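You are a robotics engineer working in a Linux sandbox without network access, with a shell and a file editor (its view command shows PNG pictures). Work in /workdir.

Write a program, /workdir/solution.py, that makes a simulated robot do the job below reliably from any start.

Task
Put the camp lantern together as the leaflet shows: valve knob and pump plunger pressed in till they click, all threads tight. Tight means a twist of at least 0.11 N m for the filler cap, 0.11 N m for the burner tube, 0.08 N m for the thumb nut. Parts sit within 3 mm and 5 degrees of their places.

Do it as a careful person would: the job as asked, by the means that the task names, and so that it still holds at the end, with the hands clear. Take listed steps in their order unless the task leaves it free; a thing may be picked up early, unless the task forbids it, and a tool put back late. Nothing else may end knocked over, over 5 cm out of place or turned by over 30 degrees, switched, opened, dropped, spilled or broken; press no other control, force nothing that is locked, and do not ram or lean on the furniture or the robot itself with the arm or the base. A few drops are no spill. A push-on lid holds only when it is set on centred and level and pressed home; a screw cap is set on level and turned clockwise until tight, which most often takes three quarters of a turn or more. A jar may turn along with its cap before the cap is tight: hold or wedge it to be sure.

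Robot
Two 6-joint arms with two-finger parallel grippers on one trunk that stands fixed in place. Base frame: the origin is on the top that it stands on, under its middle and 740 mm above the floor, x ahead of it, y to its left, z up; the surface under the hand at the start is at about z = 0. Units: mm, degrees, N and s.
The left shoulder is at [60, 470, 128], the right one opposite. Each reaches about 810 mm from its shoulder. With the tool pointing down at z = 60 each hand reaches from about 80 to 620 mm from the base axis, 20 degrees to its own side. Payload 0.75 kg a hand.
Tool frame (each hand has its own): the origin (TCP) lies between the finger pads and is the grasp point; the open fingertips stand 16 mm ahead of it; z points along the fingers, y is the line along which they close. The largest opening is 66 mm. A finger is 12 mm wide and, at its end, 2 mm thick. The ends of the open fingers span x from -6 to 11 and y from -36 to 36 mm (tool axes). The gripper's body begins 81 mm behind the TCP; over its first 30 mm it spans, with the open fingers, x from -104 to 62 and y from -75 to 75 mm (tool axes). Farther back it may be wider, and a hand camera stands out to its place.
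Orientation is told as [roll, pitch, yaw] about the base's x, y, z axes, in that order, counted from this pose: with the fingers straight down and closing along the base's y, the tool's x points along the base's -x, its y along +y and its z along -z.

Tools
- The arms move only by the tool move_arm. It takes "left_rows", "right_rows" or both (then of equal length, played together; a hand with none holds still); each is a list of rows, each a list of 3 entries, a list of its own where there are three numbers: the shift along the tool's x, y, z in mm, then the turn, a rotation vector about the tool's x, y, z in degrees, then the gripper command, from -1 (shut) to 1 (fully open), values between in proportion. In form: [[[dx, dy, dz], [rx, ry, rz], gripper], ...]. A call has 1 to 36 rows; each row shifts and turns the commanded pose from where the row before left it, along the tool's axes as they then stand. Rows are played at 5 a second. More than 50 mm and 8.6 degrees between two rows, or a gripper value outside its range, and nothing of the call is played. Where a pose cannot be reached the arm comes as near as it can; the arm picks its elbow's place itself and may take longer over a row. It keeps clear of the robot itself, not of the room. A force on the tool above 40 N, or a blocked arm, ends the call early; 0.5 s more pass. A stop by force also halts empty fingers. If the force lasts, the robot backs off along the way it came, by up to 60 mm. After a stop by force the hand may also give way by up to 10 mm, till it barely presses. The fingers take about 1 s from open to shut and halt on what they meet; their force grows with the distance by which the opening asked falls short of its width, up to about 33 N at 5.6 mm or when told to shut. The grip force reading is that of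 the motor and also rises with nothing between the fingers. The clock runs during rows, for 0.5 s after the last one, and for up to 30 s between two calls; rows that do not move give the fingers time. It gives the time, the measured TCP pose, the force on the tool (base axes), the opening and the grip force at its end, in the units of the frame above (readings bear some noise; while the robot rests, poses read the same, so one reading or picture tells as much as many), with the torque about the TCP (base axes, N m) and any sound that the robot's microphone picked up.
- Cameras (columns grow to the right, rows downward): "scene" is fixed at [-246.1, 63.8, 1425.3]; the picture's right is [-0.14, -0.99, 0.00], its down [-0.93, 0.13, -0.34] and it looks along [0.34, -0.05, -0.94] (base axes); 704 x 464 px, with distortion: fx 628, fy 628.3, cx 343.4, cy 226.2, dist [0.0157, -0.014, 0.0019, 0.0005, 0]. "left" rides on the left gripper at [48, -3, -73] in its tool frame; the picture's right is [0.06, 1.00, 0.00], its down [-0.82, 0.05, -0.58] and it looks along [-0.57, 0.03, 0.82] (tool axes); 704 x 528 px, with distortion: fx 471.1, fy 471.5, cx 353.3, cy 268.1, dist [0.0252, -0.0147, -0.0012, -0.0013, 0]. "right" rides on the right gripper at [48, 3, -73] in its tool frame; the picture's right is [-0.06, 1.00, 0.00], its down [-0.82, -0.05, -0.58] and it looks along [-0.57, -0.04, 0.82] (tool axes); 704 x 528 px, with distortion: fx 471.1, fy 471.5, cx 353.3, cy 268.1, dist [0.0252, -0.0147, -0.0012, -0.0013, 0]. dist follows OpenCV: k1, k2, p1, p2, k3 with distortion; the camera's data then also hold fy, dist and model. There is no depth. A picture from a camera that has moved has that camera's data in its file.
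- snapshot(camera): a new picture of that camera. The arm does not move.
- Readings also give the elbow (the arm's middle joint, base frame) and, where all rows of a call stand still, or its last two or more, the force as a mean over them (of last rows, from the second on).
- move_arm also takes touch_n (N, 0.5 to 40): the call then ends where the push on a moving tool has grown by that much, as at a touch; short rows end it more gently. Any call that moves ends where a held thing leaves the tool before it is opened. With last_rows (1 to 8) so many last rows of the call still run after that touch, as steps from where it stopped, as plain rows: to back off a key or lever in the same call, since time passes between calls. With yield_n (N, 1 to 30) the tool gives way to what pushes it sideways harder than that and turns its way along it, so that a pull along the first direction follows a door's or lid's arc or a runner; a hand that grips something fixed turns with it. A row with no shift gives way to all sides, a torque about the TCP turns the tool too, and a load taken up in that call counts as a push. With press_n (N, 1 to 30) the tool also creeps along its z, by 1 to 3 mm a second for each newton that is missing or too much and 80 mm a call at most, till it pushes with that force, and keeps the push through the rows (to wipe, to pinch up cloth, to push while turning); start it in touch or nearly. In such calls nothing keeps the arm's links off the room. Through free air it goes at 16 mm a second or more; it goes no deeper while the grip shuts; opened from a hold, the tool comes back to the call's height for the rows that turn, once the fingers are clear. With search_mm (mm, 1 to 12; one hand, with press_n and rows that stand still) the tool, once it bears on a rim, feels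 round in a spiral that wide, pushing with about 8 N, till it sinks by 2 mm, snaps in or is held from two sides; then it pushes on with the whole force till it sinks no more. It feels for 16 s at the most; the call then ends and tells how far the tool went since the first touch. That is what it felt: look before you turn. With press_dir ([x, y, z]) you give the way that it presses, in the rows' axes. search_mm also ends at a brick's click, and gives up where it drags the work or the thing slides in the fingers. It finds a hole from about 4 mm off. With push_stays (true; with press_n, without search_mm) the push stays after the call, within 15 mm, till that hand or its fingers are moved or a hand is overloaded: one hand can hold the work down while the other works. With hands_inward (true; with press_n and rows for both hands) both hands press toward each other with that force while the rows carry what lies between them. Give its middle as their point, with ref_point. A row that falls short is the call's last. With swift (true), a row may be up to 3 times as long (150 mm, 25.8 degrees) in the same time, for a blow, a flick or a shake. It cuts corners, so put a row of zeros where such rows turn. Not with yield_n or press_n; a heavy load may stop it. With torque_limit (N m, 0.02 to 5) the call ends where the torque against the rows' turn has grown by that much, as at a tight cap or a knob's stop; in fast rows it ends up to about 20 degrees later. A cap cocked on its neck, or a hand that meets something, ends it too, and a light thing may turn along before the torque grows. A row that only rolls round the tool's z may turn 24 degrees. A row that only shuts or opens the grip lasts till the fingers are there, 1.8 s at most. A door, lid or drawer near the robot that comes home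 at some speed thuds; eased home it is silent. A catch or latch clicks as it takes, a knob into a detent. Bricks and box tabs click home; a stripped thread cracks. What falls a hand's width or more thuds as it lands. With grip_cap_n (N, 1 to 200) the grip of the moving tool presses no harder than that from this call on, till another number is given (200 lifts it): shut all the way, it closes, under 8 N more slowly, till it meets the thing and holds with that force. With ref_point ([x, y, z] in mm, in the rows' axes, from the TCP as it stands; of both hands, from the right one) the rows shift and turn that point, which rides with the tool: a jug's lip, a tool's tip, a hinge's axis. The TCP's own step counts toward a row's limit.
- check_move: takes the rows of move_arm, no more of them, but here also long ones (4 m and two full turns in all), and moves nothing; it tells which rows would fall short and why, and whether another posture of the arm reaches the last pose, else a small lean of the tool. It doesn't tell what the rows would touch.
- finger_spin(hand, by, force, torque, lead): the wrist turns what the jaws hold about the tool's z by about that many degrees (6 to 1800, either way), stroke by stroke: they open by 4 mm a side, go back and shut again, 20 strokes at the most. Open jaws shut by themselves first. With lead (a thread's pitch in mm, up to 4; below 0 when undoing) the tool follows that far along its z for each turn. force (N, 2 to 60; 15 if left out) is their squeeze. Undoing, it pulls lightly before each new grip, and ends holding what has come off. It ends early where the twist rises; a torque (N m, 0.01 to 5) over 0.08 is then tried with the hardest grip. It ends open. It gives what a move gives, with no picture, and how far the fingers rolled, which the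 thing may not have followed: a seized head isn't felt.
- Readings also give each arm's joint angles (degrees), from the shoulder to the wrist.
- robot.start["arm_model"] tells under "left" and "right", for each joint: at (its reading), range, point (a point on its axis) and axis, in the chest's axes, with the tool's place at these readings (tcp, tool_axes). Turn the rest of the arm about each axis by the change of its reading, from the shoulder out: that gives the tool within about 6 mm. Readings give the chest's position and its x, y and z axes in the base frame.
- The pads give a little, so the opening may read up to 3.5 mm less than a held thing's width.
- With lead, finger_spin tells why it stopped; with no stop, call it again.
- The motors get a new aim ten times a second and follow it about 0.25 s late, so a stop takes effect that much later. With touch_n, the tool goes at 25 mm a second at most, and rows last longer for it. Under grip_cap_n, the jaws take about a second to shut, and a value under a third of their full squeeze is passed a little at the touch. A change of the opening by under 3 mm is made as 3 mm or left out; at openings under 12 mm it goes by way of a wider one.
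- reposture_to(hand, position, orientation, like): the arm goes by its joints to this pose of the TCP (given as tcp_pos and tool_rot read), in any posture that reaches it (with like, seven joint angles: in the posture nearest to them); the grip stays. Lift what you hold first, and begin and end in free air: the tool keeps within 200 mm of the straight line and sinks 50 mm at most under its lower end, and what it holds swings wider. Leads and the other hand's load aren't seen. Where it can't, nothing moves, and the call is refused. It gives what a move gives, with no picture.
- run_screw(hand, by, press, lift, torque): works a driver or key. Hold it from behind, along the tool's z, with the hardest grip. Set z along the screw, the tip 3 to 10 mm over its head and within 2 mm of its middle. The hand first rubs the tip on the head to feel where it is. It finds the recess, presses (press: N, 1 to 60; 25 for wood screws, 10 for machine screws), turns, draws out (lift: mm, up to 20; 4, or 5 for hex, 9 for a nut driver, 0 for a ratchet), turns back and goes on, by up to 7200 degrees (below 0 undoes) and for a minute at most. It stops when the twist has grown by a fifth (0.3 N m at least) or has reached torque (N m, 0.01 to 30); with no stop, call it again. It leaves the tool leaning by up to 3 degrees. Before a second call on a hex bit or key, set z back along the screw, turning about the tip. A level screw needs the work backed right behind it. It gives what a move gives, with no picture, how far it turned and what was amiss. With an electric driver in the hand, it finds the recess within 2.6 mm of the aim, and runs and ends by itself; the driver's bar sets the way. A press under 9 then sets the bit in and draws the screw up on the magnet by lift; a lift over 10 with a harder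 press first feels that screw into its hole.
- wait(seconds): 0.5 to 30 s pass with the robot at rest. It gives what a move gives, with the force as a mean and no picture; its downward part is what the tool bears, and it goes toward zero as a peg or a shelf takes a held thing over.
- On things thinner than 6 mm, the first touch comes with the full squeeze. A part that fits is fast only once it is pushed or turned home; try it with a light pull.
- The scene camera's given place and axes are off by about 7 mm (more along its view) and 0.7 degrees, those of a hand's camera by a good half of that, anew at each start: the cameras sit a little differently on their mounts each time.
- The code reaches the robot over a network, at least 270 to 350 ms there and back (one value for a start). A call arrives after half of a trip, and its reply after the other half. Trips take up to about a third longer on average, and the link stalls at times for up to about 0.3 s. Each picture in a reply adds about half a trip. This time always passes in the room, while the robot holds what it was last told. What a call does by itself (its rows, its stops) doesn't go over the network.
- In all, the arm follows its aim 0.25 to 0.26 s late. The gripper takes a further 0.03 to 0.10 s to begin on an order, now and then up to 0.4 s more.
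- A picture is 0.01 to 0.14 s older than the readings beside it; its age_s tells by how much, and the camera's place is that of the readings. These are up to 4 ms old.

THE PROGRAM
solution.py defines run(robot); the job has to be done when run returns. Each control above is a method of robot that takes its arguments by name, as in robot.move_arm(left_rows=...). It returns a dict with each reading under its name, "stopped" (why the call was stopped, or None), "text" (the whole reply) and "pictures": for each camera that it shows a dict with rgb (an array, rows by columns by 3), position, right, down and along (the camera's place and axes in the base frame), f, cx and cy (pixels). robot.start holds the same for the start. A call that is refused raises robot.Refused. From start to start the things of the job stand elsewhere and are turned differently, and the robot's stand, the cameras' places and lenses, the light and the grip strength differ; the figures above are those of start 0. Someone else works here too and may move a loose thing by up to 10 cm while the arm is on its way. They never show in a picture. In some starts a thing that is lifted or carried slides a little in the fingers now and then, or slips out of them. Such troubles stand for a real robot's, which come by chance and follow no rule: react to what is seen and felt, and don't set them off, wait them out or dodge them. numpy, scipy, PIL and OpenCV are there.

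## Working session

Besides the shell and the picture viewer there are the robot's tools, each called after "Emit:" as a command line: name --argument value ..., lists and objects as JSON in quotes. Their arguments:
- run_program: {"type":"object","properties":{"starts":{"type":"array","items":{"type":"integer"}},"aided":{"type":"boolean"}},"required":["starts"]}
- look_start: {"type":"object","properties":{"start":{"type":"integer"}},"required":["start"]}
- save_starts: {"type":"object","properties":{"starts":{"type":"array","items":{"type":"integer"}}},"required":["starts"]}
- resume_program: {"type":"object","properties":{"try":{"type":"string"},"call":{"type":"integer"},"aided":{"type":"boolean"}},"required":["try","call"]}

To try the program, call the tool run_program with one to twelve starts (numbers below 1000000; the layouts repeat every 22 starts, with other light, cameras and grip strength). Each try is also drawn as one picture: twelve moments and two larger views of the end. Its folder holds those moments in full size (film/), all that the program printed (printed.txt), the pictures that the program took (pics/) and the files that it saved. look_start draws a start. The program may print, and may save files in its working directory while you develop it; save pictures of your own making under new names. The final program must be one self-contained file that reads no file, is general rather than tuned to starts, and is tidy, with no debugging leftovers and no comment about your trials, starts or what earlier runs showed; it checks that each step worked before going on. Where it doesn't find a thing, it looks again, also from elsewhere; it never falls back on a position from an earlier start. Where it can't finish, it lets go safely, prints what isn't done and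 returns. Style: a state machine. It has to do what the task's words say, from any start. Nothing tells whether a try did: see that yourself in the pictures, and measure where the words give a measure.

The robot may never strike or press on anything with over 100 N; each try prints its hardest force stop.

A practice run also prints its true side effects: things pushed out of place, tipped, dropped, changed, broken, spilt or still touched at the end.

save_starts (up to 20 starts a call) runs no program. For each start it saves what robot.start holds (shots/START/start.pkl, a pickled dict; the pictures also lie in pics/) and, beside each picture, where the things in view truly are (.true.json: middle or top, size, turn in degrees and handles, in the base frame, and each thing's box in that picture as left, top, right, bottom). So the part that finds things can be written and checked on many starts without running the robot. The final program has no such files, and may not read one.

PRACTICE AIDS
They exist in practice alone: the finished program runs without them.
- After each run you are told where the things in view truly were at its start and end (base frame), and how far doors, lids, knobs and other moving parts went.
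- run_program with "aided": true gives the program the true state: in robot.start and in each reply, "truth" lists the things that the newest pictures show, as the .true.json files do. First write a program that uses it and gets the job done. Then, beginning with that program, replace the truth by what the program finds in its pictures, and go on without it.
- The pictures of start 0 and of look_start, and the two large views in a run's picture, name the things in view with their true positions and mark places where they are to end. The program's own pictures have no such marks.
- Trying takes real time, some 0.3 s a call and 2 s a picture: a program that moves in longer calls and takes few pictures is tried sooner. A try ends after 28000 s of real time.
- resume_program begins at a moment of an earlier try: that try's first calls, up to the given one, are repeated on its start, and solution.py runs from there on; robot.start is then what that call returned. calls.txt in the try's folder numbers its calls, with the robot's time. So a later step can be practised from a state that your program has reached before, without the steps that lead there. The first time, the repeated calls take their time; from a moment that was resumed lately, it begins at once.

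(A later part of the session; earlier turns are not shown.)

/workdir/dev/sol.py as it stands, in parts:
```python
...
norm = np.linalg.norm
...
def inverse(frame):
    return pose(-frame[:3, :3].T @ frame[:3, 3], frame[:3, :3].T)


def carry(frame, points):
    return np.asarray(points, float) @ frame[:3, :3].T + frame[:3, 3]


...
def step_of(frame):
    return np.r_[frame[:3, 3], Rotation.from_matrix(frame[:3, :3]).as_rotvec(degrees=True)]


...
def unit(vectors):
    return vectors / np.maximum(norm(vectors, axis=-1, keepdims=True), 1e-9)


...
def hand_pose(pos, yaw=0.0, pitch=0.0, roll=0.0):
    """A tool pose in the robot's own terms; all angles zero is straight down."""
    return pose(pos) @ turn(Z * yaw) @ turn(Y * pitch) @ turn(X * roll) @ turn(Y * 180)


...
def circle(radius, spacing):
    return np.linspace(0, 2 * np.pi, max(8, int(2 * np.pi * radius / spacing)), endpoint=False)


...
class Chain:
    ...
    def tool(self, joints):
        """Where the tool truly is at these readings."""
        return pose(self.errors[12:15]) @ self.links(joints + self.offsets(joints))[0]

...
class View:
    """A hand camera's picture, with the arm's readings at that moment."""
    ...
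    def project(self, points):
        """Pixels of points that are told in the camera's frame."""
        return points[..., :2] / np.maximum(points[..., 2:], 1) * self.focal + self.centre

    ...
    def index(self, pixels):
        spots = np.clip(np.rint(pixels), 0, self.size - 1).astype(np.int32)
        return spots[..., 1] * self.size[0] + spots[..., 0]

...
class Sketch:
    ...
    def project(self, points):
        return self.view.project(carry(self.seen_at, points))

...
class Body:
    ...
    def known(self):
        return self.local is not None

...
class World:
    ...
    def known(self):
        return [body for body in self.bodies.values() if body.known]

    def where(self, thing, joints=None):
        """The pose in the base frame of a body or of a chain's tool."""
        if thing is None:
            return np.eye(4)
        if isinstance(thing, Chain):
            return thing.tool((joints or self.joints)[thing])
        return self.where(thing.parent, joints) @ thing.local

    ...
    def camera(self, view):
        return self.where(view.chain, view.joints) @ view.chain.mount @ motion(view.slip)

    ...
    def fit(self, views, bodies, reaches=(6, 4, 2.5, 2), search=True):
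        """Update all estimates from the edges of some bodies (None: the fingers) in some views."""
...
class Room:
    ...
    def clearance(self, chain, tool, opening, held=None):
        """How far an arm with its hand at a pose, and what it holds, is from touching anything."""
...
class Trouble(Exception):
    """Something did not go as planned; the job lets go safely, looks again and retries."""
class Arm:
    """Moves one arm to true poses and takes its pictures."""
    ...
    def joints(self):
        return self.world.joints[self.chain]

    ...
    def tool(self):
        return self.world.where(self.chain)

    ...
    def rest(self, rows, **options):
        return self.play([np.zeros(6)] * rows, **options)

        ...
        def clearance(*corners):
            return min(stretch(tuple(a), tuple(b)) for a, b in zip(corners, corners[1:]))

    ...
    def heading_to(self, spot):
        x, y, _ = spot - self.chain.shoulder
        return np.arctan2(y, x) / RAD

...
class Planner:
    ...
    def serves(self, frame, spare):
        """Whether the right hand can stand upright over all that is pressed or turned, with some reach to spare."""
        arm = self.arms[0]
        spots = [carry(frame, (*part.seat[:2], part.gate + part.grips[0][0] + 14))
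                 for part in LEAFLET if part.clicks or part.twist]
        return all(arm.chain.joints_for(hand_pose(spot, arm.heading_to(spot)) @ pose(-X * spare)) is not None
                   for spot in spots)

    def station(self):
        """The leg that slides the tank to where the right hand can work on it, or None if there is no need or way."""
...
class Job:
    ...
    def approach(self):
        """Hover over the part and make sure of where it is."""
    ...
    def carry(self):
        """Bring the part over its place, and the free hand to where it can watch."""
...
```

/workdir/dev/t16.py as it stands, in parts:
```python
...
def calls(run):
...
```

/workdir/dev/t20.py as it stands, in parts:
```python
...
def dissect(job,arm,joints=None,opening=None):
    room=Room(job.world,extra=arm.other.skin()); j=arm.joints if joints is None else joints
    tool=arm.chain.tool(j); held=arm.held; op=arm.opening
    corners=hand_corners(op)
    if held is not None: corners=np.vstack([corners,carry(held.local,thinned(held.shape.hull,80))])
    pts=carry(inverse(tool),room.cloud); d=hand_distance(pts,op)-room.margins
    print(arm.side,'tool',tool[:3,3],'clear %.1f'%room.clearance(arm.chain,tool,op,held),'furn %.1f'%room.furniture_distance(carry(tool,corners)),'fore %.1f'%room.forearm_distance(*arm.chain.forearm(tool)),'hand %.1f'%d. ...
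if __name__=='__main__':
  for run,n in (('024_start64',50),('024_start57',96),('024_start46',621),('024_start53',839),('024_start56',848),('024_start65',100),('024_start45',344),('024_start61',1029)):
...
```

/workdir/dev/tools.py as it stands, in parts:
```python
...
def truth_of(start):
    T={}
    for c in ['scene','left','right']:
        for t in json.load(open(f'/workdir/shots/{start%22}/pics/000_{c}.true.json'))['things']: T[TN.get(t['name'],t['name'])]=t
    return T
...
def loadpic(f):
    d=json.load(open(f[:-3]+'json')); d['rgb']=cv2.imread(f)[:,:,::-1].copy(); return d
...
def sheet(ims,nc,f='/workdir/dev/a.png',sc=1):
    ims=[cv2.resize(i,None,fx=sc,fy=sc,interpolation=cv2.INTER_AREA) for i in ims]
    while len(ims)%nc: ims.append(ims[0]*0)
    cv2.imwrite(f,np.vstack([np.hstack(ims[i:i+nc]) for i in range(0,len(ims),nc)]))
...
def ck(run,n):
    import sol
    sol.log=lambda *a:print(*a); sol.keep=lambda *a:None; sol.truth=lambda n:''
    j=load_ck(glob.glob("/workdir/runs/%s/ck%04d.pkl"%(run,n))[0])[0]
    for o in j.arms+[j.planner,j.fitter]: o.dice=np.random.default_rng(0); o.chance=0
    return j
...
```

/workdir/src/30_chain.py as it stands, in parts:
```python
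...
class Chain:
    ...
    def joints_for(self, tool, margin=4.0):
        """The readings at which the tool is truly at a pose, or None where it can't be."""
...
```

```bash
cd /workdir/dev && cat > t27.py <<'EOF'
from tools import *
for n in (36,59,75,92,885,906,918,936,959):
    job=ck('026_start48',n); w=job.world; P=job.planner
    fr=w.where(job.tank); leg=P.station()
    print(n,'tank',step_of(fr)[[0,1,5]],'d %.0f'%norm(fr[:2,3]-(60,-470)),[P.serves(fr,s) for s in (16,10,8,2,0)],'->',leg and step_of(leg.rest)[[0,1,5]], leg and round(norm(leg.rest[:2,3]-(60,-470))))
print('blue',step_of(w.where(w['blue board'])),'green',step_of(w.where(w['green board'])))
print(job.arms[0].chain.errors, job.arms[0].chain.low, job.arms[0].chain.high)
arm=job.arms[0]
for z in (262,270,278,282):
  for d in (460,465,470,475,480,485,490,495):
    sp=np.r_[np.array([60,-470])+d*unit(np.array([172,439.])),z]
    j=arm.chain.joints_for(hand_pose(sp,arm.heading_to(sp)),0)
    print(z,d,j)
    if j is None: break
for l in range(22):
    T=truth_of(l); t=T['tank']['centre']; print(l,t[:2],round(norm(np.array(t[:2])-(60,-470))),T['tank']['yaw'],'blue',T['blue board']['centre'][:2],T['blue board']['yaw'])
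EOF
OMP_NUM_THREADS=1 python t27.py; cat ../src/30_chain.py
```

```text
36 tank [352.12  -3.93 -82.14] d 550 [False, False, False, False, False] -> [235.   -35.   -82.14] 469
59 tank [228.86 -37.03 -82.92] d 465 [False, False, False, False, False] -> [235.   -35.   -82.92] 469
75 tank [229.78 -36.77 -82.8 ] d 465 [False, False, False, False, False] -> [225.  -35.  -57.8] 465
92 tank [229.52 -37.07 -59.52] d 465 [False, False, False, True, True] -> None None
885 tank [227.44 -32.65 -85.5 ] d 468 [False, False, False, False, False] -> [235.  -35.  -85.5] 469
906 tank [248.31 -40.05 -86.25] d 469 [False, False, False, False, False] -> [235.   -35.   -86.25] 469
918 tank [232.94 -34.27 -85.24] d 469 [False, False, False, False, False] -> [235.   -35.   -85.24] 469
936 tank [232.91 -34.22 -85.23] d 469 [False, False, False, False, False] -> [235.   -35.   -85.23] 469
959 tank [232.92 -34.16 -85.26] d 469 [False, False, False, False, False] -> [235.   -35.   -85.26] 469
blue [ 350.33 -267.19    0.21    0.04   -0.1    -1.31] green [343.55 245.2    0.13  -0.07  -0.08   0.05]
[ 4.69 -4.63  5.1  -0.11 -0.03 -0.25 -0.71 -0.53  0.07  2.42 -2.19  2.07 -8.92 -8.32 -1.38 -0.07] [-175. -104.    2. -175. -105. -175.] [ 76.  70. 178. 175. 126. 175.]
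262 460 [ 68.68  26.65  46.07  -2.42 110.03  -2.71]
262 465 [ 68.69  28.26  43.39  -2.42 111.1   -2.7 ]
262 470 [ 68.7   29.99  40.46  -2.42 112.3   -2.7 ]
262 475 [ 68.7   31.88  37.2   -2.42 113.67  -2.69]
262 480 [ 68.71  34.    33.46  -2.42 115.28  -2.68]
262 485 [ 68.71  36.51  28.94  -2.42 117.3   -2.68]
262 490 [ 68.72  39.83  22.76  -2.42 120.15  -2.67]
262 495 None
270 460 [ 68.68  27.53  42.98  -2.42 112.23  -2.71]
270 465 [ 68.69  29.27  40.05  -2.42 113.43  -2.7 ]
270 470 [ 68.7   31.18  36.77  -2.42 114.8   -2.7 ]
270 475 [ 68.7   33.32  33.01  -2.42 116.42  -2.69]
270 480 [ 68.71  35.86  28.43  -2.42 118.45  -2.68]
270 485 [ 68.71  39.29  22.05  -2.42 121.4   -2.68]
270 490 None
278 460 [ 68.68  28.62  39.51  -2.42 114.62  -2.71]
278 465 [ 68.69  30.54  36.21  -2.42 115.99  -2.7 ]
278 470 [ 68.7   32.72  32.39  -2.42 117.64  -2.7 ]
278 475 [ 68.7   35.32  27.71  -2.42 119.72  -2.69]
278 480 None
282 460 [ 68.68  29.26  37.59  -2.42 115.9   -2.71]
282 465 [ 68.69  31.31  34.03  -2.42 117.4   -2.7 ]
282 470 [ 68.7   33.69  29.79  -2.42 119.26  -2.7 ]
282 475 [ 68.7   36.73  24.24  -2.42 121.78  -2.69]
282 480 None
0 [283.0, -91.0] 440 -22.0 blue [310.0, -360.0] -90.0
1 [234.0, -97.0] 412 6.0 blue [312.0, -355.0] -88.0
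2 [306.0, -82.0] 459 -73.0 blue [370.0, -355.0] -92.0
3 [381.0, -106.0] 485 6.0 blue [310.0, -360.0] -90.0
4 [355.0, 1.0] 556 -82.0 blue [351.0, -261.0] -91.0
5 [305.0, -91.0] 451 19.0 blue [358.0, -353.0] -90.0
6 [333.0, -102.0] 458 170.0 blue [360.0, -360.0] -90.0
7 [322.0, -96.0] 457 -67.0 blue [360.0, -360.0] -90.0
8 [346.0, -92.0] 474 94.0 blue [360.0, -360.0] -90.0
9 [394.0, -73.0] 519 -165.0 blue [360.0, -360.0] -90.0
10 [345.0, -99.0] 468 -89.0 blue [360.0, -360.0] -90.0
11 [393.0, -93.0] 503 -84.0 blue [360.0, -360.0] -90.0
12 [365.0, -90.0] 487 166.0 blue [360.0, -360.0] -90.0
13 [386.0, -97.0] 495 175.0 blue [359.0, -362.0] -87.0
14 [341.0, -92.0] 471 -169.0 blue [358.0, -375.0] -91.0
15 [312.0, -78.0] 466 156.0 blue [360.0, -360.0] -90.0
16 [352.0, -84.0] 484 -16.0 blue [356.0, -353.0] -92.0
17 [304.0, -87.0] 454 -97.0 blue [351.0, -365.0] -92.0
18 [379.0, -86.0] 499 1.0 blue [367.0, -362.0] -89.0
19 [400.0, -99.0] 503 -103.0 blue [363.0, -357.0] -89.0
20 [306.0, -82.0] 459 -88.0 blue [360.0, -360.0] -90.0
21 [401.0, 7.0] 586 4.0 blue [352.0, -267.0] -87.0
# ------------------------------------------------------------------- kinematics

JOINTS = [0, 1, 3, 4, 5, 6]            # the six that move, among the seven readings
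TOOL_IN_FLANGE = turn(Y * 90)[:3, :3]


class Chain:
    """One arm's links, and what has been learned about the errors of its readings."""

    # Unknowns: the camera on its mount (6), the joints' zeros (6), the foot's shift (3), sag (1).
    DOUBT = np.array([5, 5, 5, 0.6, 0.6, 0.6, 0.8, 0.8, 0.8, 2.5, 2.5, 2.5, 6, 6, 3, 0.08])
    DRIFT = np.array([0, 0, 0, 0, 0, 0, 0.003, 0.005, 0.005, 0.01, 0.01, 0.01, 0.04, 0.04, 0.04, 0])

    def __init__(self, start, side):
        model = start["arm_model"][side]
        points = np.array(model["point"])[JOINTS]
        self.side = side
        self.shoulder = points[1] + start["chest position"]
        self.upper, self.fore = norm(points[2] - points[1]), norm(points[4] - points[2])
        self.hand = norm(model["tcp"] - points[4])
        rise = points[2] - points[1]
        self.lean = np.arctan2(rise[2], np.hypot(*rise[:2])) + model["at"][1] * RAD
        mirror = np.sign(model["axis"][0][2])
        self.signs = np.array([mirror, 1, 1, mirror, 1, mirror])
        self.low, self.high = np.array(model["range"])[JOINTS].T
        self.high[0] = min(self.high[0], 76)        # beyond this the shoulder meets the robot's body
        self.given_mount = inverse(read_pose(start, side)) @ camera_pose(start["pictures"][side])
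        self.errors = np.r_[np.zeros(15), -0.1]

    def links(self, joints):
        """The tool's pose, and each joint's axis and a point on it."""
        a = joints * self.signs
        plane = turn(Z * a[0])[:3, :3]
        slope = self.lean - a[1] * RAD
        elbow = self.shoulder + plane @ [np.cos(slope), 0, np.sin(slope)] * self.upper
        fore = plane @ turn(Y * (a[1] + a[2] - 90))[:3, :3]
        wrist = elbow + fore[:, 0] * self.fore
        rolled = fore @ turn(X * a[3])[:3, :3]
        flange = rolled @ turn(Y * a[4])[:3, :3] @ turn(X * a[5])[:3, :3]
        axes = np.array([Z, plane[:, 1], plane[:, 1], fore[:, 0], rolled[:, 1], flange[:, 0]])
        points = np.array([self.shoulder, self.shoulder, elbow, wrist, wrist, wrist])
        tool = pose(wrist + flange[:, 0] * self.hand, flange @ TOOL_IN_FLANGE)
        return tool, axes * self.signs[:, None], points

    def solve(self, tool, stretch=False):
        """The joint angles that give a tool pose, or None where it is too far."""
        wrist = tool[:3, 3] - tool[:3, 2] * self.hand - self.shoulder
        out, span = np.hypot(*wrist[:2]), norm(wrist)
        bend = (self.upper ** 2 + span ** 2 - self.fore ** 2) / (2 * self.upper * span)
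        if bend > 1 and not stretch:
            return None
        heading = np.arctan2(wrist[1], wrist[0]) / RAD
        slope = np.arctan2(wrist[2], out) + np.arccos(min(bend, 1))
        dip = np.arctan2(self.upper * np.sin(slope) - wrist[2], out - self.upper * np.cos(slope)) / RAD
        rest = (turn(Z * heading) @ turn(Y * dip))[:3, :3].T @ tool[:3, :3] @ TOOL_IN_FLANGE.T
        shoulder = (self.lean - slope) / RAD
        return self.signs * [heading, shoulder, dip - shoulder + 90,
                             np.arctan2(rest[1, 0], -rest[2, 0]) / RAD,
                             np.arccos(np.clip(rest[0, 0], -1, 1)) / RAD,
                             np.arctan2(rest[0, 1], rest[0, 2]) / RAD]

    def forearm(self, tool):
        """The elbow and the wrist at a tool pose."""
        wrist = tool[:3, 3] - tool[:3, 2] * self.hand
        line, span = unit(wrist - self.shoulder), norm(wrist - self.shoulder)
        out = min((self.upper ** 2 + span ** 2 - self.fore ** 2) / (2 * span), self.upper)
        up = unit(Z - line * line[2]) * np.sqrt(self.upper ** 2 - out ** 2)
        return self.shoulder + line * out + up, wrist

    def load(self, joints):
        """Roughly the torque of the hand's and forearm's weight that bends each joint."""
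        tool, axes, points = self.links(joints)
        arms = np.cross(tool[:3, 3] - 120 * tool[:3, 2] - points, -Z) / 1000
        return (axes * arms).sum(1) * [0, 0, 5, 9, 9, 0]

    def offsets(self, joints):
        return self.errors[6:12] + self.errors[15] * self.load(joints)

    def tool(self, joints):
        """Where the tool truly is at these readings."""
        return pose(self.errors[12:15]) @ self.links(joints + self.offsets(joints))[0]

    def tool_slopes(self, joints):
        """How the true tool moves, in the base frame, with each unknown."""
        _, axes, points = self.links(joints + self.offsets(joints))
        out = np.zeros((6, 16))
        out[:3, 6:12] = np.cross(points + self.errors[12:15], axes).T * RAD
        out[3:, 6:12] = axes.T
        out[:3, 12:15] = np.eye(3)
        out[:, 15] = out[:, 6:12] @ self.load(joints)
        return out

    def joints_for(self, tool, margin=4.0):
        """The readings at which the tool is truly at a pose, or None where it can't be."""
        true = self.solve(pose(-self.errors[12:15]) @ tool)
        if true is None:
            return None
        joints = true - self.offsets(true)
        low = np.maximum(self.low + margin, [-180, -180, 22 + 2 * margin, -120, 16 + margin, -180])
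        high = self.high - margin * np.array([0.4, 1, 1, 1, 1, 1])
        return joints if (joints > low).all() and (joints < high).all() else None

    @property
    def mount(self):
        return self.given_mount @ motion(self.errors[:6])


def read_pose(reply, side):
    roll, pitch, yaw = reply[side + "_tool_rot"]
    return hand_pose(reply[side + "_tcp_pos"], yaw, pitch, roll)


def camera_pose(picture):
    u, _, vt = np.linalg.svd(np.array([picture[axis] for axis in ("right", "down", "along")]).T)
    return pose(picture["position"], u @ vt)
```

```bash
cd /workdir/dev && sed -E 's/^ *//; s/ +/ /g' ../runs/026_start64/log.txt | awk '$1>=805 && $1<=850' | grep -vE "sink|pivot|   try" | cut -c1-150 | head -50; cat > t28.py <<'EOF'
from t20 import *
for run,n in (('026_start64',830),('026_start61',792)):
    job=ck(run,n)
    orig=Arm.route
    def route(self,goal,room):
        print(run,n,self.side,self.joints,goal); dissect(job,self); dissect(job,self,goal)
        return orig(self,goal,room)
    Arm.route=route
    Arm.follow=lambda self,wp,*a: (self.world.joints.update({self.chain:wp[-1]}), print('ok',len(wp)))
    try: job.approach()
    except Exception as e: print('exc',repr(e)[:100])
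    Arm.route=orig
EOF
OMP_NUM_THREADS=1 python t28.py
```

```text
810 1411s gripped 22.80 [-0.8 -0.4 -0.5 -0.2 -0.2 -0.0]
811 1413s == deliver thumb nut 1583s
812 1413s track thumb nut 1 (0.82) (0.51)
812 1413s == set_down thumb nut 1584s
815 1425s track thumb nut 1 (0.77) (0.50)
824 1438s set down [0.6 -0.2 2.0 -0.1 -0.4 0.9]
829 1445s track thumb nut 1 (0.73) (1.00)
829 1445s == plan thumb nut 1609s
829 1445s leg thumb nut right 7.38 [-0.0 0.0 19.0 0.0 180.0 0.0] rest False
829 1445s == approach thumb nut 1609s
830 1454s !! TROUBLE no clear way for the right arm
830 1454s == recover thumb nut 1616s
830 1454s == plan thumb nut 1616s
830 1454s leg thumb nut right 7.38 [-0.0 0.0 19.0 0.0 180.0 0.0] rest False
830 1454s == approach thumb nut 1617s
830 1454s !! TROUBLE no clear way for the right arm
830 1454s == recover thumb nut 1618s
830 1454s == plan thumb nut 1618s
830 1454s leg thumb nut right 8.27 [-0.0 0.0 19.0 0.0 180.0 0.0] rest False
830 1454s == approach thumb nut 1618s
830 1454s !! TROUBLE no clear way for the right arm
830 1454s == recover thumb nut 1620s
830 1454s == plan thumb nut 1620s
830 1454s leg thumb nut right 8.05 [-0.0 0.0 19.0 0.0 180.0 0.0] rest False
830 1454s == approach thumb nut 1620s
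830 1454s !! TROUBLE no clear way for the right arm
830 1454s == recover thumb nut 1621s
830 1454s == plan thumb nut 1621s
830 1454s leg thumb nut right 8.21 [-0.0 0.0 19.0 0.0 180.0 0.0] rest False
830 1454s == approach thumb nut 1621s
830 1454s !! TROUBLE no clear way for the right arm
830 1454s == recover thumb nut 1623s
830 1454s == plan thumb nut 1623s
830 1454s leg thumb nut right 8.41 [-0.0 0.0 23.0 0.0 180.0 0.0] rest False
830 1454s == approach thumb nut 1623s
832 1467s track thumb nut 1 (0.69) (1.00)
832 1467s == pick thumb nut 1631s
834 1470s track thumb nut 1 (0.71) (1.00)
841 1481s gripped 22.20 [0.4 1.2 2.2 -0.5 0.3 0.1]
843 1485s == deliver thumb nut 1642s
844 1485s track thumb nut 1 (0.73) (0.54)
844 1485s == carry thumb nut 1643s
846 1495s post 68 -45 0.82 [38.6 25.0 35.7 33.0 105.8 -57.7]
847 1499s == insert thumb nut 1654s
849 1499s track thumb nut 1 (0.59 0.65) (1.09 3.22)
026_start64 830 right [ 26.58 -37.17 111.28   1.18  89.33  -3.29] [72.41 48.26 43.22 -7.12 88.76 -0.27]
right tool [ 250.69 -365.81  297.13] clear 25.0 furn 25.0 fore 675.1 hand 157.9 [ 322.98 -142.54  219.82] held None foot 521.7341881305385
right tool [257.24  53.6   80.26] clear 12.8 furn 25.0 fore 33.3 hand 12.8 [287.26 -20.9  216.46] held None foot 521.7341881305385
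exc Trouble('no clear way for the right arm')
026_start61 792 right [ 26.89 -37.44 111.59   0.93  89.38  -2.13] [72.14 36.83 63.94  0.   79.24 38.92]
right tool [ 250.71 -373.64  294.58] clear 25.0 furn 25.0 fore 668.0 hand 159.7 [ 317.34 -148.7   217.47] held None foot 517.3433107356852
right tool [219.92  29.2   74.26] clear 14.1 furn 25.0 fore 49.1 hand 14.1 [281.97 -41.21 196.13] held None foot 517.3433107356852
exc Trouble('no clear way for the right arm')
```

```bash
cd /workdir/dev && cat > t28.py <<'EOF'
from t20 import *
for run,n in (('026_start64',830),('026_start61',792)):
    job=ck(run,n)
    def route(self,goal,room):
        for by in (0,5,11,19,30,40):
            dissect(job,self,goal-self.SHOULDER*by)
        a=self.joints-self.SHOULDER*30;b=goal-self.SHOULDER*30
        print([round(room.clearance(self.chain,self.chain.tool(j),66)) for j in np.linspace(a,b,20)])
        t=time.time(); [room.clearance(self.chain,self.chain.tool(j),66) for j in np.linspace(goal,b,100)]; print((time.time()-t)/100)
        raise Trouble('x')
    Arm.route=route
    try: job.approach()
    except Exception as e: print('exc',repr(e)[:100])
EOF
OMP_NUM_THREADS=1 python t28.py
```

```text
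right tool [257.24  53.6   80.26] clear 12.8 furn 25.0 fore 33.3 hand 12.8 [287.26 -20.9  216.46] held None foot 521.7341881305385
right tool [257.88  55.44 129.69] clear 1.6 furn 25.0 fore 77.9 hand 1.6 [314.66 -15.25 219.59] held None foot 521.7341881305385
right tool [256.78  52.25 188.93] clear 13.7 furn 25.0 fore 246.2 hand 13.7 [300.64 -16.55 219.52] held None foot 521.7341881305385
right tool [252.18  38.91 266.72] clear 25.0 furn 25.0 fore 285.2 hand 40.2 [306.98 -15.53 218.05] held None foot 521.7341881305385
right tool [240.2    4.13 368.87] clear 25.0 furn 25.0 fore 363.7 hand 96.9 [324.4  -58.99 241.7 ] held None foot 521.7341881305385
right tool [223.98 -42.97 454.04] clear 25.0 furn 25.0 fore 452.7 hand 151.0 [313.21 -76.52 255.64] held None foot 521.7341881305385
[-59, -60, -55, -48, -40, -50, -42, -22, 0, 25, 25, 25, 25, 25, 25, 25, 25, 25, 25, 25]
0.0004071331024169922
exc Trouble('x')
right tool [219.92  29.2   74.26] clear 14.1 furn 25.0 fore 49.1 hand 14.1 [281.97 -41.21 196.13] held None foot 517.3433107356852
right tool [220.74  31.81 120.45] clear -0.7 furn 25.0 fore 98.4 hand -0.7 [274.55 -32.96 219.1 ] held None foot 517.3433107356852
right tool [220.13  29.86 175.93] clear 15.3 furn 25.0 fore 268.0 hand 15.3 [250.56 -66.9  219.07] held None foot 517.3433107356852
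right tool [216.6   18.67 248.99] clear 25.0 furn 25.0 fore 309.8 hand 42.8 [269.07 -37.4  219.1 ] held None foot 517.3433107356852
right tool [206.84 -12.3  345.31] clear 21.9 furn 21.9 fore 387.7 hand 85.3 [264.1  -42.41 219.09] held None foot 517.3433107356852
right tool [193.31 -55.22 426.03] clear 24.5 furn 24.5 fore 473.3 hand 137.2 [248.96 -73.77 219.06] held None foot 517.3433107356852
[-62, -61, -54, -41, -27, -38, -38, -28, -11, 8, 25, 25, 25, 25, 25, 25, 25, 25, 25, 22]
0.0004398965835571289
exc Trouble('x')
```

```bash
cd /workdir && show(){ sed -E 's/^ *//; s/ +/ /g' runs/026_start$1/log.txt | awk -v a=$2 -v b=$3 '$1>=a && $1<=b' | grep -vE "sink|   try|post" | cut -c1-140; echo; }; show 46 66 80; show 57 195 204; show 57 372 380;  show 57 940 950
```

```text
68 151s == deliver pump plunger 354s
70 155s track pump plunger 1 (0.82) (0.74)
70 155s == carry pump plunger 359s
72 164s == insert pump plunger 365s
74 164s track pump plunger 1 (0.34 0.72) (1.61 1.45)
74 164s track pump plunger 4 (0.40 0.74) (1.57 1.43)
74 164s !! TROUBLE it is not in the fingers as it should be
74 164s == recover pump plunger 372s
76 169s pivot (43 40 27 27 61 74 63 36 15 3 5) 0
76 169s track pump plunger 1 (0.74) (0.75)
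77 172s == plan pump plunger 379s
77 172s == deliver pump plunger 379s
79 176s track pump plunger 1 (0.76) (0.76)
79 176s == carry pump plunger 384s

199 399s lowered [-0.9 -0.0 12.3 0.3]
201 399s pivot (8 14 14 20 26 40 30 20 11 10 9) 0
201 399s track valve knob 1 (0.33 0.54) (1.24 1.18)
201 399s track valve knob 4 (0.41 0.54) (1.22 1.18)
201 399s !! TROUBLE it is not in the fingers as it should be
201 399s == recover valve knob 581s
204 406s pivot (6 22 26 36 55 78 56 36 23 21 11) 0
204 406s track valve knob 1 (0.78) (0.64)

377 671s track filler cap 1 (0.40 0.69) (1.16 2.47)
377 671s track filler cap 4 (0.30 0.69) (1.16 2.47)
377 671s !! TROUBLE it is not in the fingers as it should be
377 671s == recover filler cap 831s
379 676s pivot (44 25 45 38 36 75 49 33 16 9 4) 0
379 676s track filler cap 1 (0.74) (0.65)
380 678s == plan filler cap 836s
380 678s == deliver filler cap 836s

945 1665s lowered [-0.1 0.8 6.9 2.5]
947 1665s pivot (14 3 0 27 44 54 45 34 34 29 26) 0
947 1665s track thumb nut 1 (0.28 0.59) (1.10 2.73)
947 1665s track thumb nut 4 (0.30 0.59) (1.09 2.70)
947 1665s !! TROUBLE it is not in the fingers as it should be
947 1665s == recover thumb nut 1709s
950 1673s pivot (12 -1 1 17 25 61 42 31 29 39 30) 0
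950 1673s track thumb nut 1 (0.66) (0.50)
```

```bash
cd /workdir/dev && cat t22.py | head -20; python - <<'EOF'
import cv2,numpy as np
fs=['46/o0073r','46/o0074l','57/o0200r','57/o0201l','57/o0376r','57/o0377l','57/o0946r','57/o0947l']
ims=[cv2.imread('/workdir/runs/026_start%s.jpg'%f) for f in fs]
print([i is not None for i in ims])
ims=[cv2.resize(i,(470,352),interpolation=cv2.INTER_AREA) for i in ims]
cv2.imwrite('a.png',np.vstack([np.hstack(ims[:4]),np.hstack(ims[4:])]))
EOF
```

```text
import cv2,numpy as np,glob,sys
from tools import sheet
# usage: t22.py run zoom n[:cx,cy]...
run,z=sys.argv[1],float(sys.argv[2]); ims=[]
for a in sys.argv[3:]:
    n,*c=a.split(':'); f=glob.glob('../runs/%s/o%04d*.jpg'%(run,int(n)))[0]; im=cv2.imread(f)
    cx,cy=map(int,c[0].split(',')) if c else (352,264)
    M=np.array([[z,0,200-z*cx],[0,z,180-z*cy]]); im=cv2.warpAffine(im,M,(400,360),flags=cv2.INTER_CUBIC if z>1 else cv2.INTER_AREA); cv2.putText(im,f[-9:-4],(3,14),0,.5,(0,255,255),1); ims.append(im)
sheet(ims,min(4,len(ims)))
[True, True, True, True, True, True, True, True]
```

View /workdir/dev/a.png

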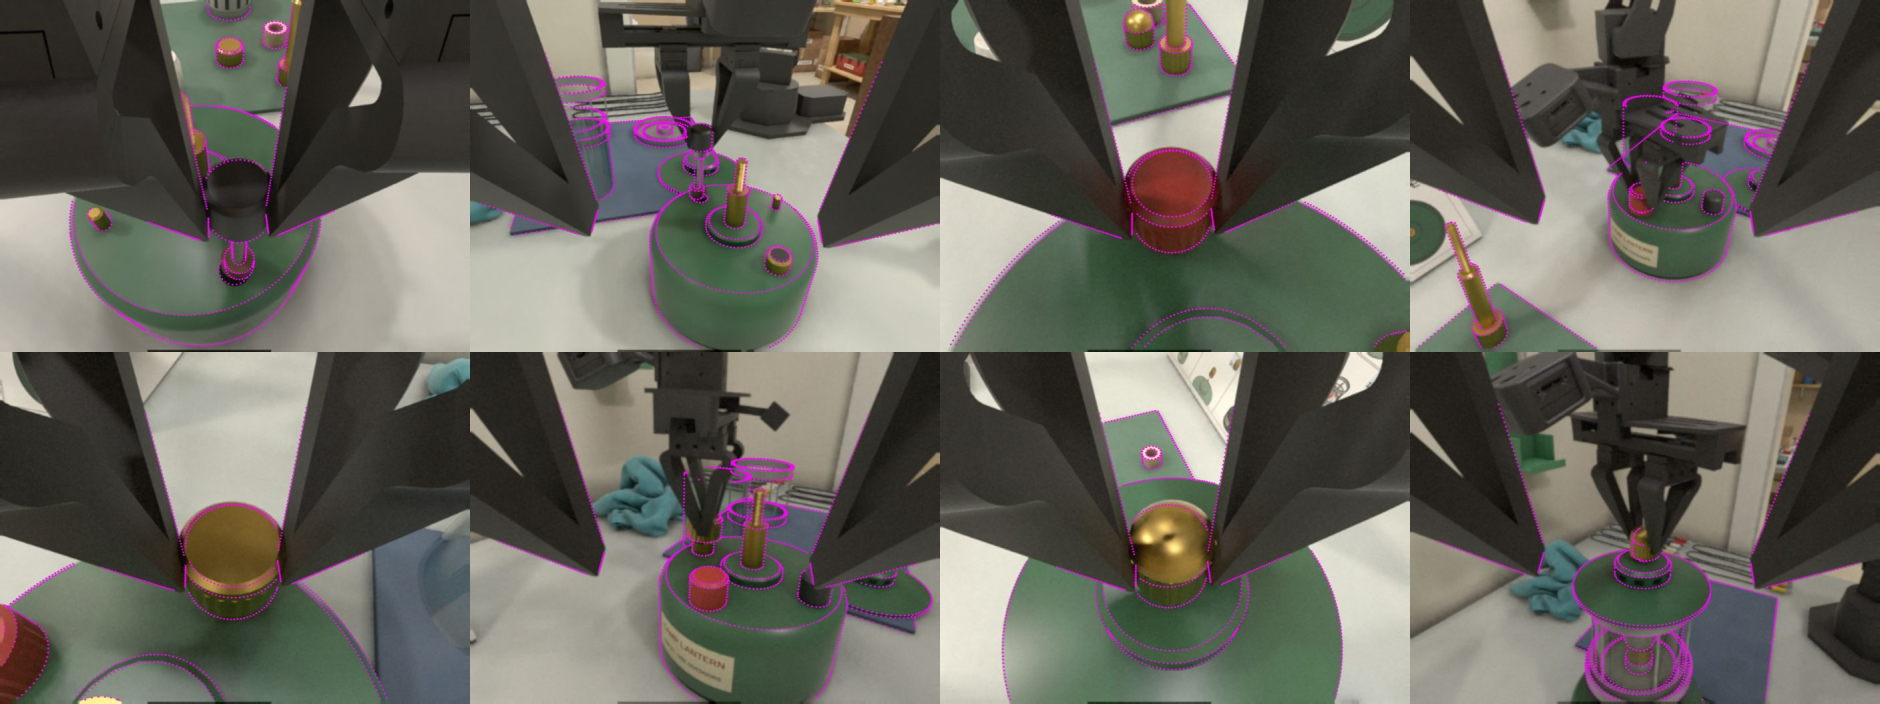

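```bash
cd /workdir && show(){ sed -E 's/^ *//; s/ +/ /g' runs/026_start$1/log.txt | awk -v a=$2 -v b=$3 '$1>=a && $1<=b' | grep -vE "sink|   try|post" | cut -c1-260; echo; }; show 54 300 322; cat dev/cl.py | head -20; python dev/cl.py 026_start54 308 319 | cut -c1-200; grep -h -o "right_grip_force: [0-9.]*" runs/026_start54/calls.log | sort | uniq -c | sort -rn | head -3; for s in 46 48 53 54 56 57 61 64 65; do grep -h -o "right_grip_force: [0-9.]*" runs/026_start$s/calls.log | awk '$2>20{s+=$2;n++}END{printf "%.1f ", s/n}'; done
```

```text
300 563s stroke 154.90 False 0.02 0.05 ()
300 563s == tighten filler cap 718s
306 572s track filler cap 1 (0.76 0.76) (1.78 3.38)
306 572s regrip [-0.1 0.5 3.2 0.2] [344.0, -46.0] z[73.0, 92.0] y-106.0 t0 [345.0, -99.0] z[0.0, 140.0] y-89.0 t0
317 589s !! TROUBLE the right arm fell short: stopped in row 2 (right hand): the force on the tool passed its limit at 40 N (the readings are from after the stop); the commanded pose is now the measured one
317 589s == recover filler cap 737s
320 594s == plan filler cap 740s
320 594s leg filler cap right 1.89 [-0.0 0.0 20.0 0.0 180.0 0.0] rest False
320 594s == approach filler cap 740s

import sys,re,glob
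f=glob.glob('/workdir/runs/%s*/calls.log'%sys.argv[1])[0]; L=open(f).read().split('\n')
a,b=(int(sys.argv[2]),int(sys.argv[3])) if len(sys.argv)>2 else (0,1e9)
for h,t in zip(L[::2],L[1::2]):
    n=int(h.split()[0]); F=[x.strip() for x in t.split(' | ')]
    ex=[x for x in F if x and not re.match(r'clock|left_|right_|chest|(left|right) joints allow',x)]
    if not a<=n<=b or (len(sys.argv)<3 and not ex): continue
    side='left' if 'left' in h else 'right'; g=lambda k:next((x.split(': ')[1].replace(', ',' ') for x in F if x.startswith(side+k)),'')
    h=re.sub(r"'press_dir': \[.*?\]|'grip_cap_n': 200|move_arm|['{},]",'',h)
    print(h,g('_tcp_pos'),g('_joint'),g('_mean') or g('_contact'),g('_ft'),g('_gripper_w'),ex or '')
308  right_rows: 2  [344.7 -42.5 116.6] [56.7 34.3 0.0 60.7 -0.9 86.0 -149.6] [9.1 15.2 2.8] [-0.34 0.16 0.05] 44.5 
309  right_rows: 2  [345.2 -42.4 114.1] [56.6 34.2 0.0 61.3 -0.8 85.2 -149.3] [10.9 16.7 2.7] [-0.34 0.16 0.01] 44.5 
310  right_rows: 2  [344.4 -43.3 113.2] [56.6 33.9 0.0 62.1 -0.7 84.7 -149.7] [11.1 17.2 2.4] [-0.35 0.16 -0.02] 44.5 
311  right_rows: 2  [345.2 -41.6 114.2] [56.6 33.7 0.0 62.1 -0.7 84.2 -149.7] [10.4 14.4 1.2] [-0.29 0.24 0.02] 44.5 
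312  right_rows: 2  [343.3 -42.5 114.2] [56.8 33.4 0.0 62.6 -0.9 84.1 -149.4] [11.4 17.7 1.7] [-0.31 0.2 -0.03] 44.5 
313  right_rows: 5  [343.6 -40.6 104.5] [56.9 32.1 0.0 66.8 -0.9 78.8 -150.2] [11.2 17.8 8.1] [-0.81 0.16 0.04] 44.0 
314  right_rows: 2  [343.4 -40.3 103.8] [56.9 31.9 0.0 67.4 -0.8 78.0 -150.2] [8.4 16.0 13.4] [-1.19 0.31 0.2] 43.8 
315  right_rows: 2  [344.1 -40.2 104.3] [56.8 31.3 0.0 68.2 -0.8 76.9 -150.0] [10.7 19.6 19.1] [-1.51 0.39 0.37] 43.5 
316  right_rows: 2  [344.4 -40.2 104.6] [56.8 31.0 0.0 68.7 -0.8 76.3 -149.8] [1.8 5.6 17.4] [-1.09 0.18 0.32] 43.2 
317  right_rows: 2  [344.5 -39.3 104.9] [56.9 30.9 0.0 68.9 -1.0 75.8 -149.5] [2.6 4.7 1.3] [-0.53 0.29 0.0] 44.0 ['stops so far: 1, the hardest at 40 N', 'stopped in row 2 (right hand): the force on 
318  right_rows: 3  [341.6 -36.2 106.3] [57.3 30.9 0.0 68.7 -0.7 75.8 -149.7] [-0.23 3.24 0.7] [-0.53 0.2 0.05] 53.5 ['stops so far: 1, the hardest at 40 N']
319  right_rows: 7  [342.4 -39.4 165.7] [57.1 28.8 0.0 60.7 -0.8 85.3 -149.6] [-0.2 0.2 -6.1] [0.36 -0.2 0.0] 54.2 ['stops so far: 1, the hardest at 40 N']
    236 right_grip_force: 0.1
    227 right_grip_force: 0.0
     48 right_grip_force: 30.9
33.0 32.9 33.0 31.0 31.9 33.0 30.8 29.7 33.0 
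```

```bash
cd /workdir && python dev/cl.py 026_start54 296 307 | cut -c1-160; cd dev; cat > t29.py <<'EOF'
from tools import *
for n in (299,300,317,320):
  try:
    job=ck('026_start54',n); a=job.arms[0]
    print(n,a.chain.errors, 'tool',a.tool[:3,3],a.tool[:3,2], 'cap',job.world.where(job.world['filler cap'])[:3,3])
  except Exception as e: print(n,e)
EOF
python t29.py; python t22.py 026_start54 1 305 306 
```

```text
296  right_rows: 2  [343.1 -42.3 95.1] [56.9 34.2 0.0 65.0 -1.0 81.2 -5.4] [1.3 2.4 6.4] [-0.41 0.13 0.04] 28.5 
297  right_rows: 2  [343.1 -42.3 95.1] [56.9 34.2 0.0 65.0 -1.0 81.2 -5.4] [-1.9 -2.5 6.9] [-0.05 0.12 -0.05] 28.5 
298  right_rows: 2  [343.1 -42.3 95.0] [57.0 34.2 0.0 65.0 -1.1 81.2 -5.4] [-7.1 -9.7 5.5] [0.43 0.09 0.01] 28.5 
299  right_rows: 2  [343.1 -42.2 95.0] [57.0 34.2 0.0 65.0 -1.2 81.2 -5.4] [-2.1 0.3 12.0] [-0.19 0.42 -0.03] 28.5 
300  right_rows: 11  press_n: 3  torque_limit: 0.1 [343.1 -41.0 93.6] [57.1 34.5 0.0 64.7 -1.3 81.1 149.5] [-3.4 -2.1 6.3] [-0.05 0.4 0.01] 28.5 
301  right_rows: 1  [343.1 -41.0 93.7] [57.1 34.5 0.0 64.6 -1.4 81.2 150.0] [-7.5 -9.7 -7.3] [0.51 -0.16 -0.06] 28.5 
302  right_rows: 3  [343.2 -41.2 93.6] [57.1 34.6 0.0 64.6 -1.5 81.2 150.0] [3.43 4.59 1.7] [-0.16 0.19 0.0] 44.5 
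303  right_rows: 5  [345.2 -42.7 117.0] [57.0 34.5 0.0 60.2 -1.7 86.5 150.2] [-1.2 -1.2 -7.0] [0.38 -0.15 0.02] 44.5 
304  right_rows: 14  [346.1 -42.6 119.7] [56.9 34.4 0.0 59.9 -1.9 86.7 -149.3] [5.3 7.4 -1.5] [0.06 0.06 -0.02] 44.5 
305 snapshot camera: right      
306 snapshot camera: left      
307  right_rows: 2  [344.1 -42.0 117.8] [56.9 34.3 0.0 60.5 -1.3 86.2 -149.7] [9.1 15.7 2.1] [-0.38 0.15 0.02] 44.5 
299 [-1.27  3.54  1.98 -0.19 -0.12  0.16  0.07 -0.08 -0.13  0.79  1.5   0.49  5.03  3.25 -2.5  -0.17] tool [343.38 -40.08  95.23] [-0.01 -0.02 -1.  ] cap [343.07 -40.61  73.97]
300 [-1.27  3.54  1.98 -0.19 -0.12  0.16  0.07 -0.08 -0.13  0.79  1.5   0.49  5.03  3.25 -2.5  -0.17] tool [343.39 -38.9   93.83] [-0.   -0.03 -1.  ] cap [343.42 -39.35  72.56]
317 [-1.27  3.52  1.99 -0.21 -0.12  0.16  0.07 -0.07 -0.18  0.79  1.59  0.49  4.89  3.14 -2.72 -0.17] tool [344.76 -37.34 104.84] [ 0.03  0.05 -1.  ] cap [343.88 -40.38  73.59]
320 [-1.27  3.52  1.99 -0.21 -0.12  0.16  0.07 -0.07 -0.18  0.79  1.59  0.49  4.89  3.14 -2.72 -0.17] tool [342.24 -38.01 168.34] [ 0.04  0.06 -1.  ] cap [343.88 -40.38  73.59]
```

View /workdir/dev/a.png

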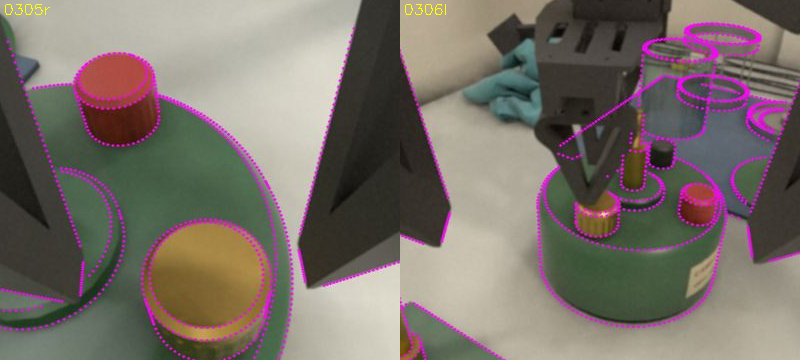

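```bash
cd /workdir/dev && ls ../runs/026_start57/pics | head -3; ls ../runs/026_start57/pics | wc -l; cat > t30.py <<'EOF'
from tools import *
def picfile(run,n):
    L=[l for l in open('/workdir/runs/%s/calls.txt'%run) if 'snapshot' in l]
    k=[int(l.split()[0]) for l in L].index(n)
    fs=sorted(f for f in glob.glob('/workdir/runs/%s/pics/*.png'%run) if not os.path.basename(f).startswith('000_'))
    return fs[k]
if __name__=='__main__':
  ims=[]
  for run,n in (('026_start57',947),('026_start57',201),('026_start46',74),('026_start57',377)):
    job=ck(run,n); w=job.world; r,l=job.arms
    f=picfile(run,n); print(f)
    v=View(loadpic(f),l.chain,w.joints,w.openings)
    w.fit([v],[b for b in w.known() if not b.held])
    back=inverse(w.camera(v))@r.tool
    c=v.project(carry(back,[0,0,-35.])); k=4.0*back[2,3]/v.focal[0]
    M=np.array([[k,0,330-k*c[0]],[0,k,300-k*c[1]]])
    im=cv2.warpAffine((255*(v.image.clip(0,255)/255)**.5).astype(np.uint8)[:,:,::-1].copy(),M,(660,600),flags=cv2.INTER_CUBIC)
    P=np.array([(1 + x * min(7 + 0.27 * b, 27), s * (r.opening / 2 + y * min(3 + 0.32 * b, 21)), 16 - b) for b in range(0, 95, 2) for x in (-1, 1) for y in (0, 1) for s in (-1, 1)])
    for x in v.project(carry(back,P))@M[:,:2].T+M[:,2]: cv2.circle(im,(int(x[0]),int(x[1])),1,(255,0,255),-1)
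    print(unit(inverse(back)[:3,3]))
    ims.append(cv2.rotate(im,cv2.ROTATE_180))
  sheet(ims,2)
EOF
python t30.py
```

```text
000_left.json
000_left.png
000_right.json
540
/workdir/runs/026_start57/pics/883_right.pngTraceback (most recent call last):
  File "/workdir/dev/t30.py", line 13, in <module>
    w.fit([v],[b for b in w.known() if not b.held])
    ~~~~~^^^^^^^^^^^^^^^^^^^^^^^^^^^^^^^^^^^^^^^^^^
  File "/workdir/dev/sol.py", line 838, in fit
    matches = [self.match_body(view, body, reach, search) if body else
               ~~~~~~~~~~~~~~~^^^^^^^^^^^^^^^^^^^^^^^^^^^
  File "/workdir/dev/sol.py", line 800, in match_body
    sketch = self.sketch(view, body)
  File "/workdir/dev/sol.py", line 777, in sketch
    seen_at = self.seen_at(view, body)
  File "/workdir/dev/sol.py", line 745, in seen_at
    return inverse(self.camera(view)) @ self.where(body, view.joints)
                   ~~~~~~~~~~~^^^^^^
  File "/workdir/dev/sol.py", line 742, in camera
    return self.where(view.chain, view.joints) @ view.chain.mount @ motion(view.slip)
           ~~~~~~~~~~^^^^^^^^^^^^^^^^^^^^^^^^^
  File "/workdir/dev/sol.py", line 684, in where
    return thing.tool((joints or self.joints)[thing])
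           ~~~~~~~~~~^^^^^^^^^^^^^^^^^^^^^^^^^^^^^^^^
  File "/workdir/dev/sol.py", line 402, in tool
    return pose(self.errors[12:15]) @ self.links(joints + self.offsets(joints))[0]
                                                          ~~~~~~~~~~~~^^^^^^^^
  File "/workdir/dev/sol.py", line 398, in offsets
    return self.errors[6:12] + self.errors[15] * self.load(joints)
                                                 ~~~~~~~~~^^^^^^^^
  File "/workdir/dev/sol.py", line 393, in load
    tool, axes, points = self.links(joints)
                         ~~~~~~~~~~^^^^^^^^
  File "/workdir/dev/sol.py", line 353, in links
    a = joints * self.signs
        ~~~~~~~^~~~~~~~~~~~
TypeError: unsupported operand type(s) for *: 'NoneType' and 'float'
```

View /workdir/dev/a.png

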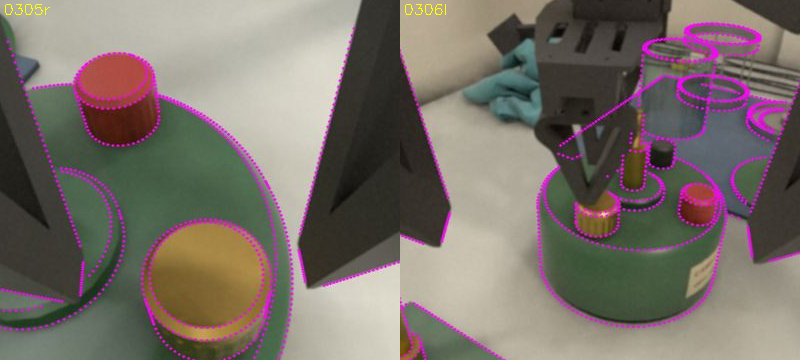

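```bash
cd /workdir/dev && ls ../runs/026_start57/pics | grep png | sort -n | tail -42 | head -12 | tr '\n' ' '; grep -n snapshot ../runs/026_start57/calls.txt | awk '$1+0>=935' | head -8; sed -n '1,45p' ../src/40_view.py
```

```text
955_left.png 957_left.png 963_left.png 965_left.png 978_left.png 981_right.png 983_right.png 991_right.png 994_right.png 995_left.png 998_right.png 999_left.png 935:935 1647.2 s snapshot
938:938 1653.5 s snapshot
939:939 1654.0 s snapshot
946:946 1665.5 s snapshot
947:947 1666.1 s snapshot
950:950 1673.4 s snapshot
953:953 1680.0 s snapshot
955:955 1685.1 s snapshot
# --------------------------------------------------------------------- pictures

def finger_corners(opening, sign):
    """One finger's outline as its camera sees it, from the far root round the tip to the near root."""
    corners = np.array([(-24.2, 6.6, -50), (-0.7, 0, 14.83), (9.2, 0, 14.83), (9.2, 1.77, 14.83),
                        (21.3, 28.2, -45)])
    return (corners + Y * (opening / 2 - 0.08)) * [1, sign, 1]


def finger_edges(opening):
    points, directions = [], []
    for sign in (-1, 1):
        far_root, far_tip, near_tip, outer_tip, near_root = finger_corners(opening, sign)
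        for start, end, shares in ((far_root, far_tip, np.linspace(0.35, 0.96, 40)),
                                   (far_tip, near_tip, np.linspace(0.15, 0.85, 14)),
                                   (outer_tip, near_root, np.linspace(0.04, 0.45, 30))):
            points.append(start + shares[:, None] * (end - start))
            directions.append(np.tile(unit(end - start), (len(shares), 1)))
    return np.vstack(points), np.vstack(directions)


def ramp(values, low, high):
    return np.clip((values - low) / (high - low), 0, 1)


class View:
    """A hand camera's picture, with the arm's readings at that moment."""

    def __init__(self, picture, chain, joints, openings):
        self.chain, self.opening, self.openings = chain, openings[chain], dict(openings)
        self.joints = {**joints, chain: chain.solve(camera_pose(picture) @ inverse(chain.given_mount))}
        self.focal = np.array([picture["f"], picture.get("fy", picture["f"])])
        self.centre = np.array([picture["cx"], picture["cy"]])
        self.size = np.array(picture["rgb"].shape[1::-1])
        self.image = cv2.GaussianBlur(self.undistorted(picture), (0, 0), 0.8)
        self.slip = np.zeros(6)
        self.mask_fingers()
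        self.grains = {}
        self.colours = self.colour_maps()

    def undistorted(self, picture):
        matrix = np.vstack([np.c_[np.diag(self.focal), self.centre], Z])
        maps = cv2.initUndistortRectifyMap(matrix, np.array(picture.get("dist", np.zeros(5))), None,
                                           matrix, tuple(self.size.tolist()), cv2.CV_32FC1)
        return cv2.remap(picture["rgb"].astype(np.float32), *maps, cv2.INTER_CUBIC,
```

```bash
cd /workdir/dev && python - <<'EOF'
s=open('t30.py').read()
a=s.index("    L=[l"); b=s.index("if __name__")
s=s[:a]+"    return glob.glob('/workdir/runs/%s/pics/%03d_*.png'%(run,n))[0]\n"+s[b:]
open('t30.py','w').write(s)
EOF
python t30.py
```

```text
Traceback (most recent call last):
  File "/workdir/dev/t30.py", line 8, in <module>
    f=picfile(run,n); print(f)
  File "/workdir/dev/t30.py", line 3, in picfile
    return glob.glob('/workdir/runs/%s/pics/%03d_*.png'%(run,n))[0]
           ~~~~~~~~~~~~~~~~~~~~~~~~~~~~~~~~~~~~~~~~~~~~~~~~~~~~~^^^
IndexError: list index out of range
```

View /workdir/dev/a.png

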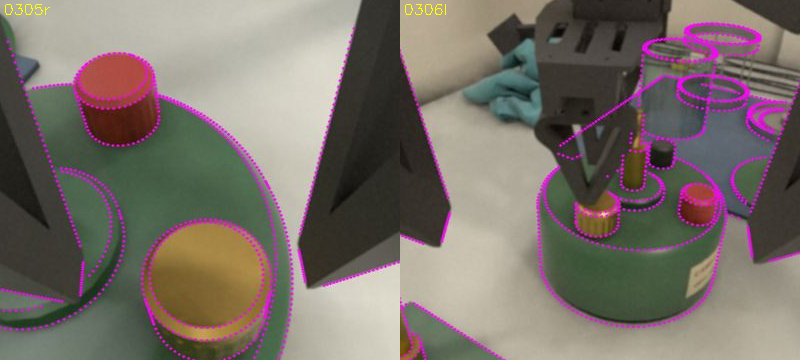

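```bash
cd /workdir/dev && python - <<'EOF'
s=open('t30.py').read()
a=s.index("    return glob"); b=s.index("if __name__")
s=s[:a]+"""    L=[int(l.split()[0]) for l in open('/workdir/runs/%s/calls.txt'%run) if 'snapshot' in l]
    fs=sorted((f for f in glob.glob('/workdir/runs/%s/pics/*.png'%run) if not os.path.basename(f).startswith('000_')),key=lambda f:int(os.path.basename(f).split('_')[0]))
    assert len(L)==len(fs),(len(L),len(fs))
    return fs[L.index(n)]
"""+s[b:]
open('t30.py','w').write(s)
EOF
python t30.py
```

```text
/workdir/runs/026_start57/pics/1007_left.png
[-0.65  0.63 -0.43]
/workdir/runs/026_start57/pics/234_left.png
[-0.56  0.6  -0.57]
/workdir/runs/026_start46/pics/092_left.png
[-0.88 -0.23 -0.42]
/workdir/runs/026_start57/pics/420_left.png
[ 0.18  0.92 -0.35]
```

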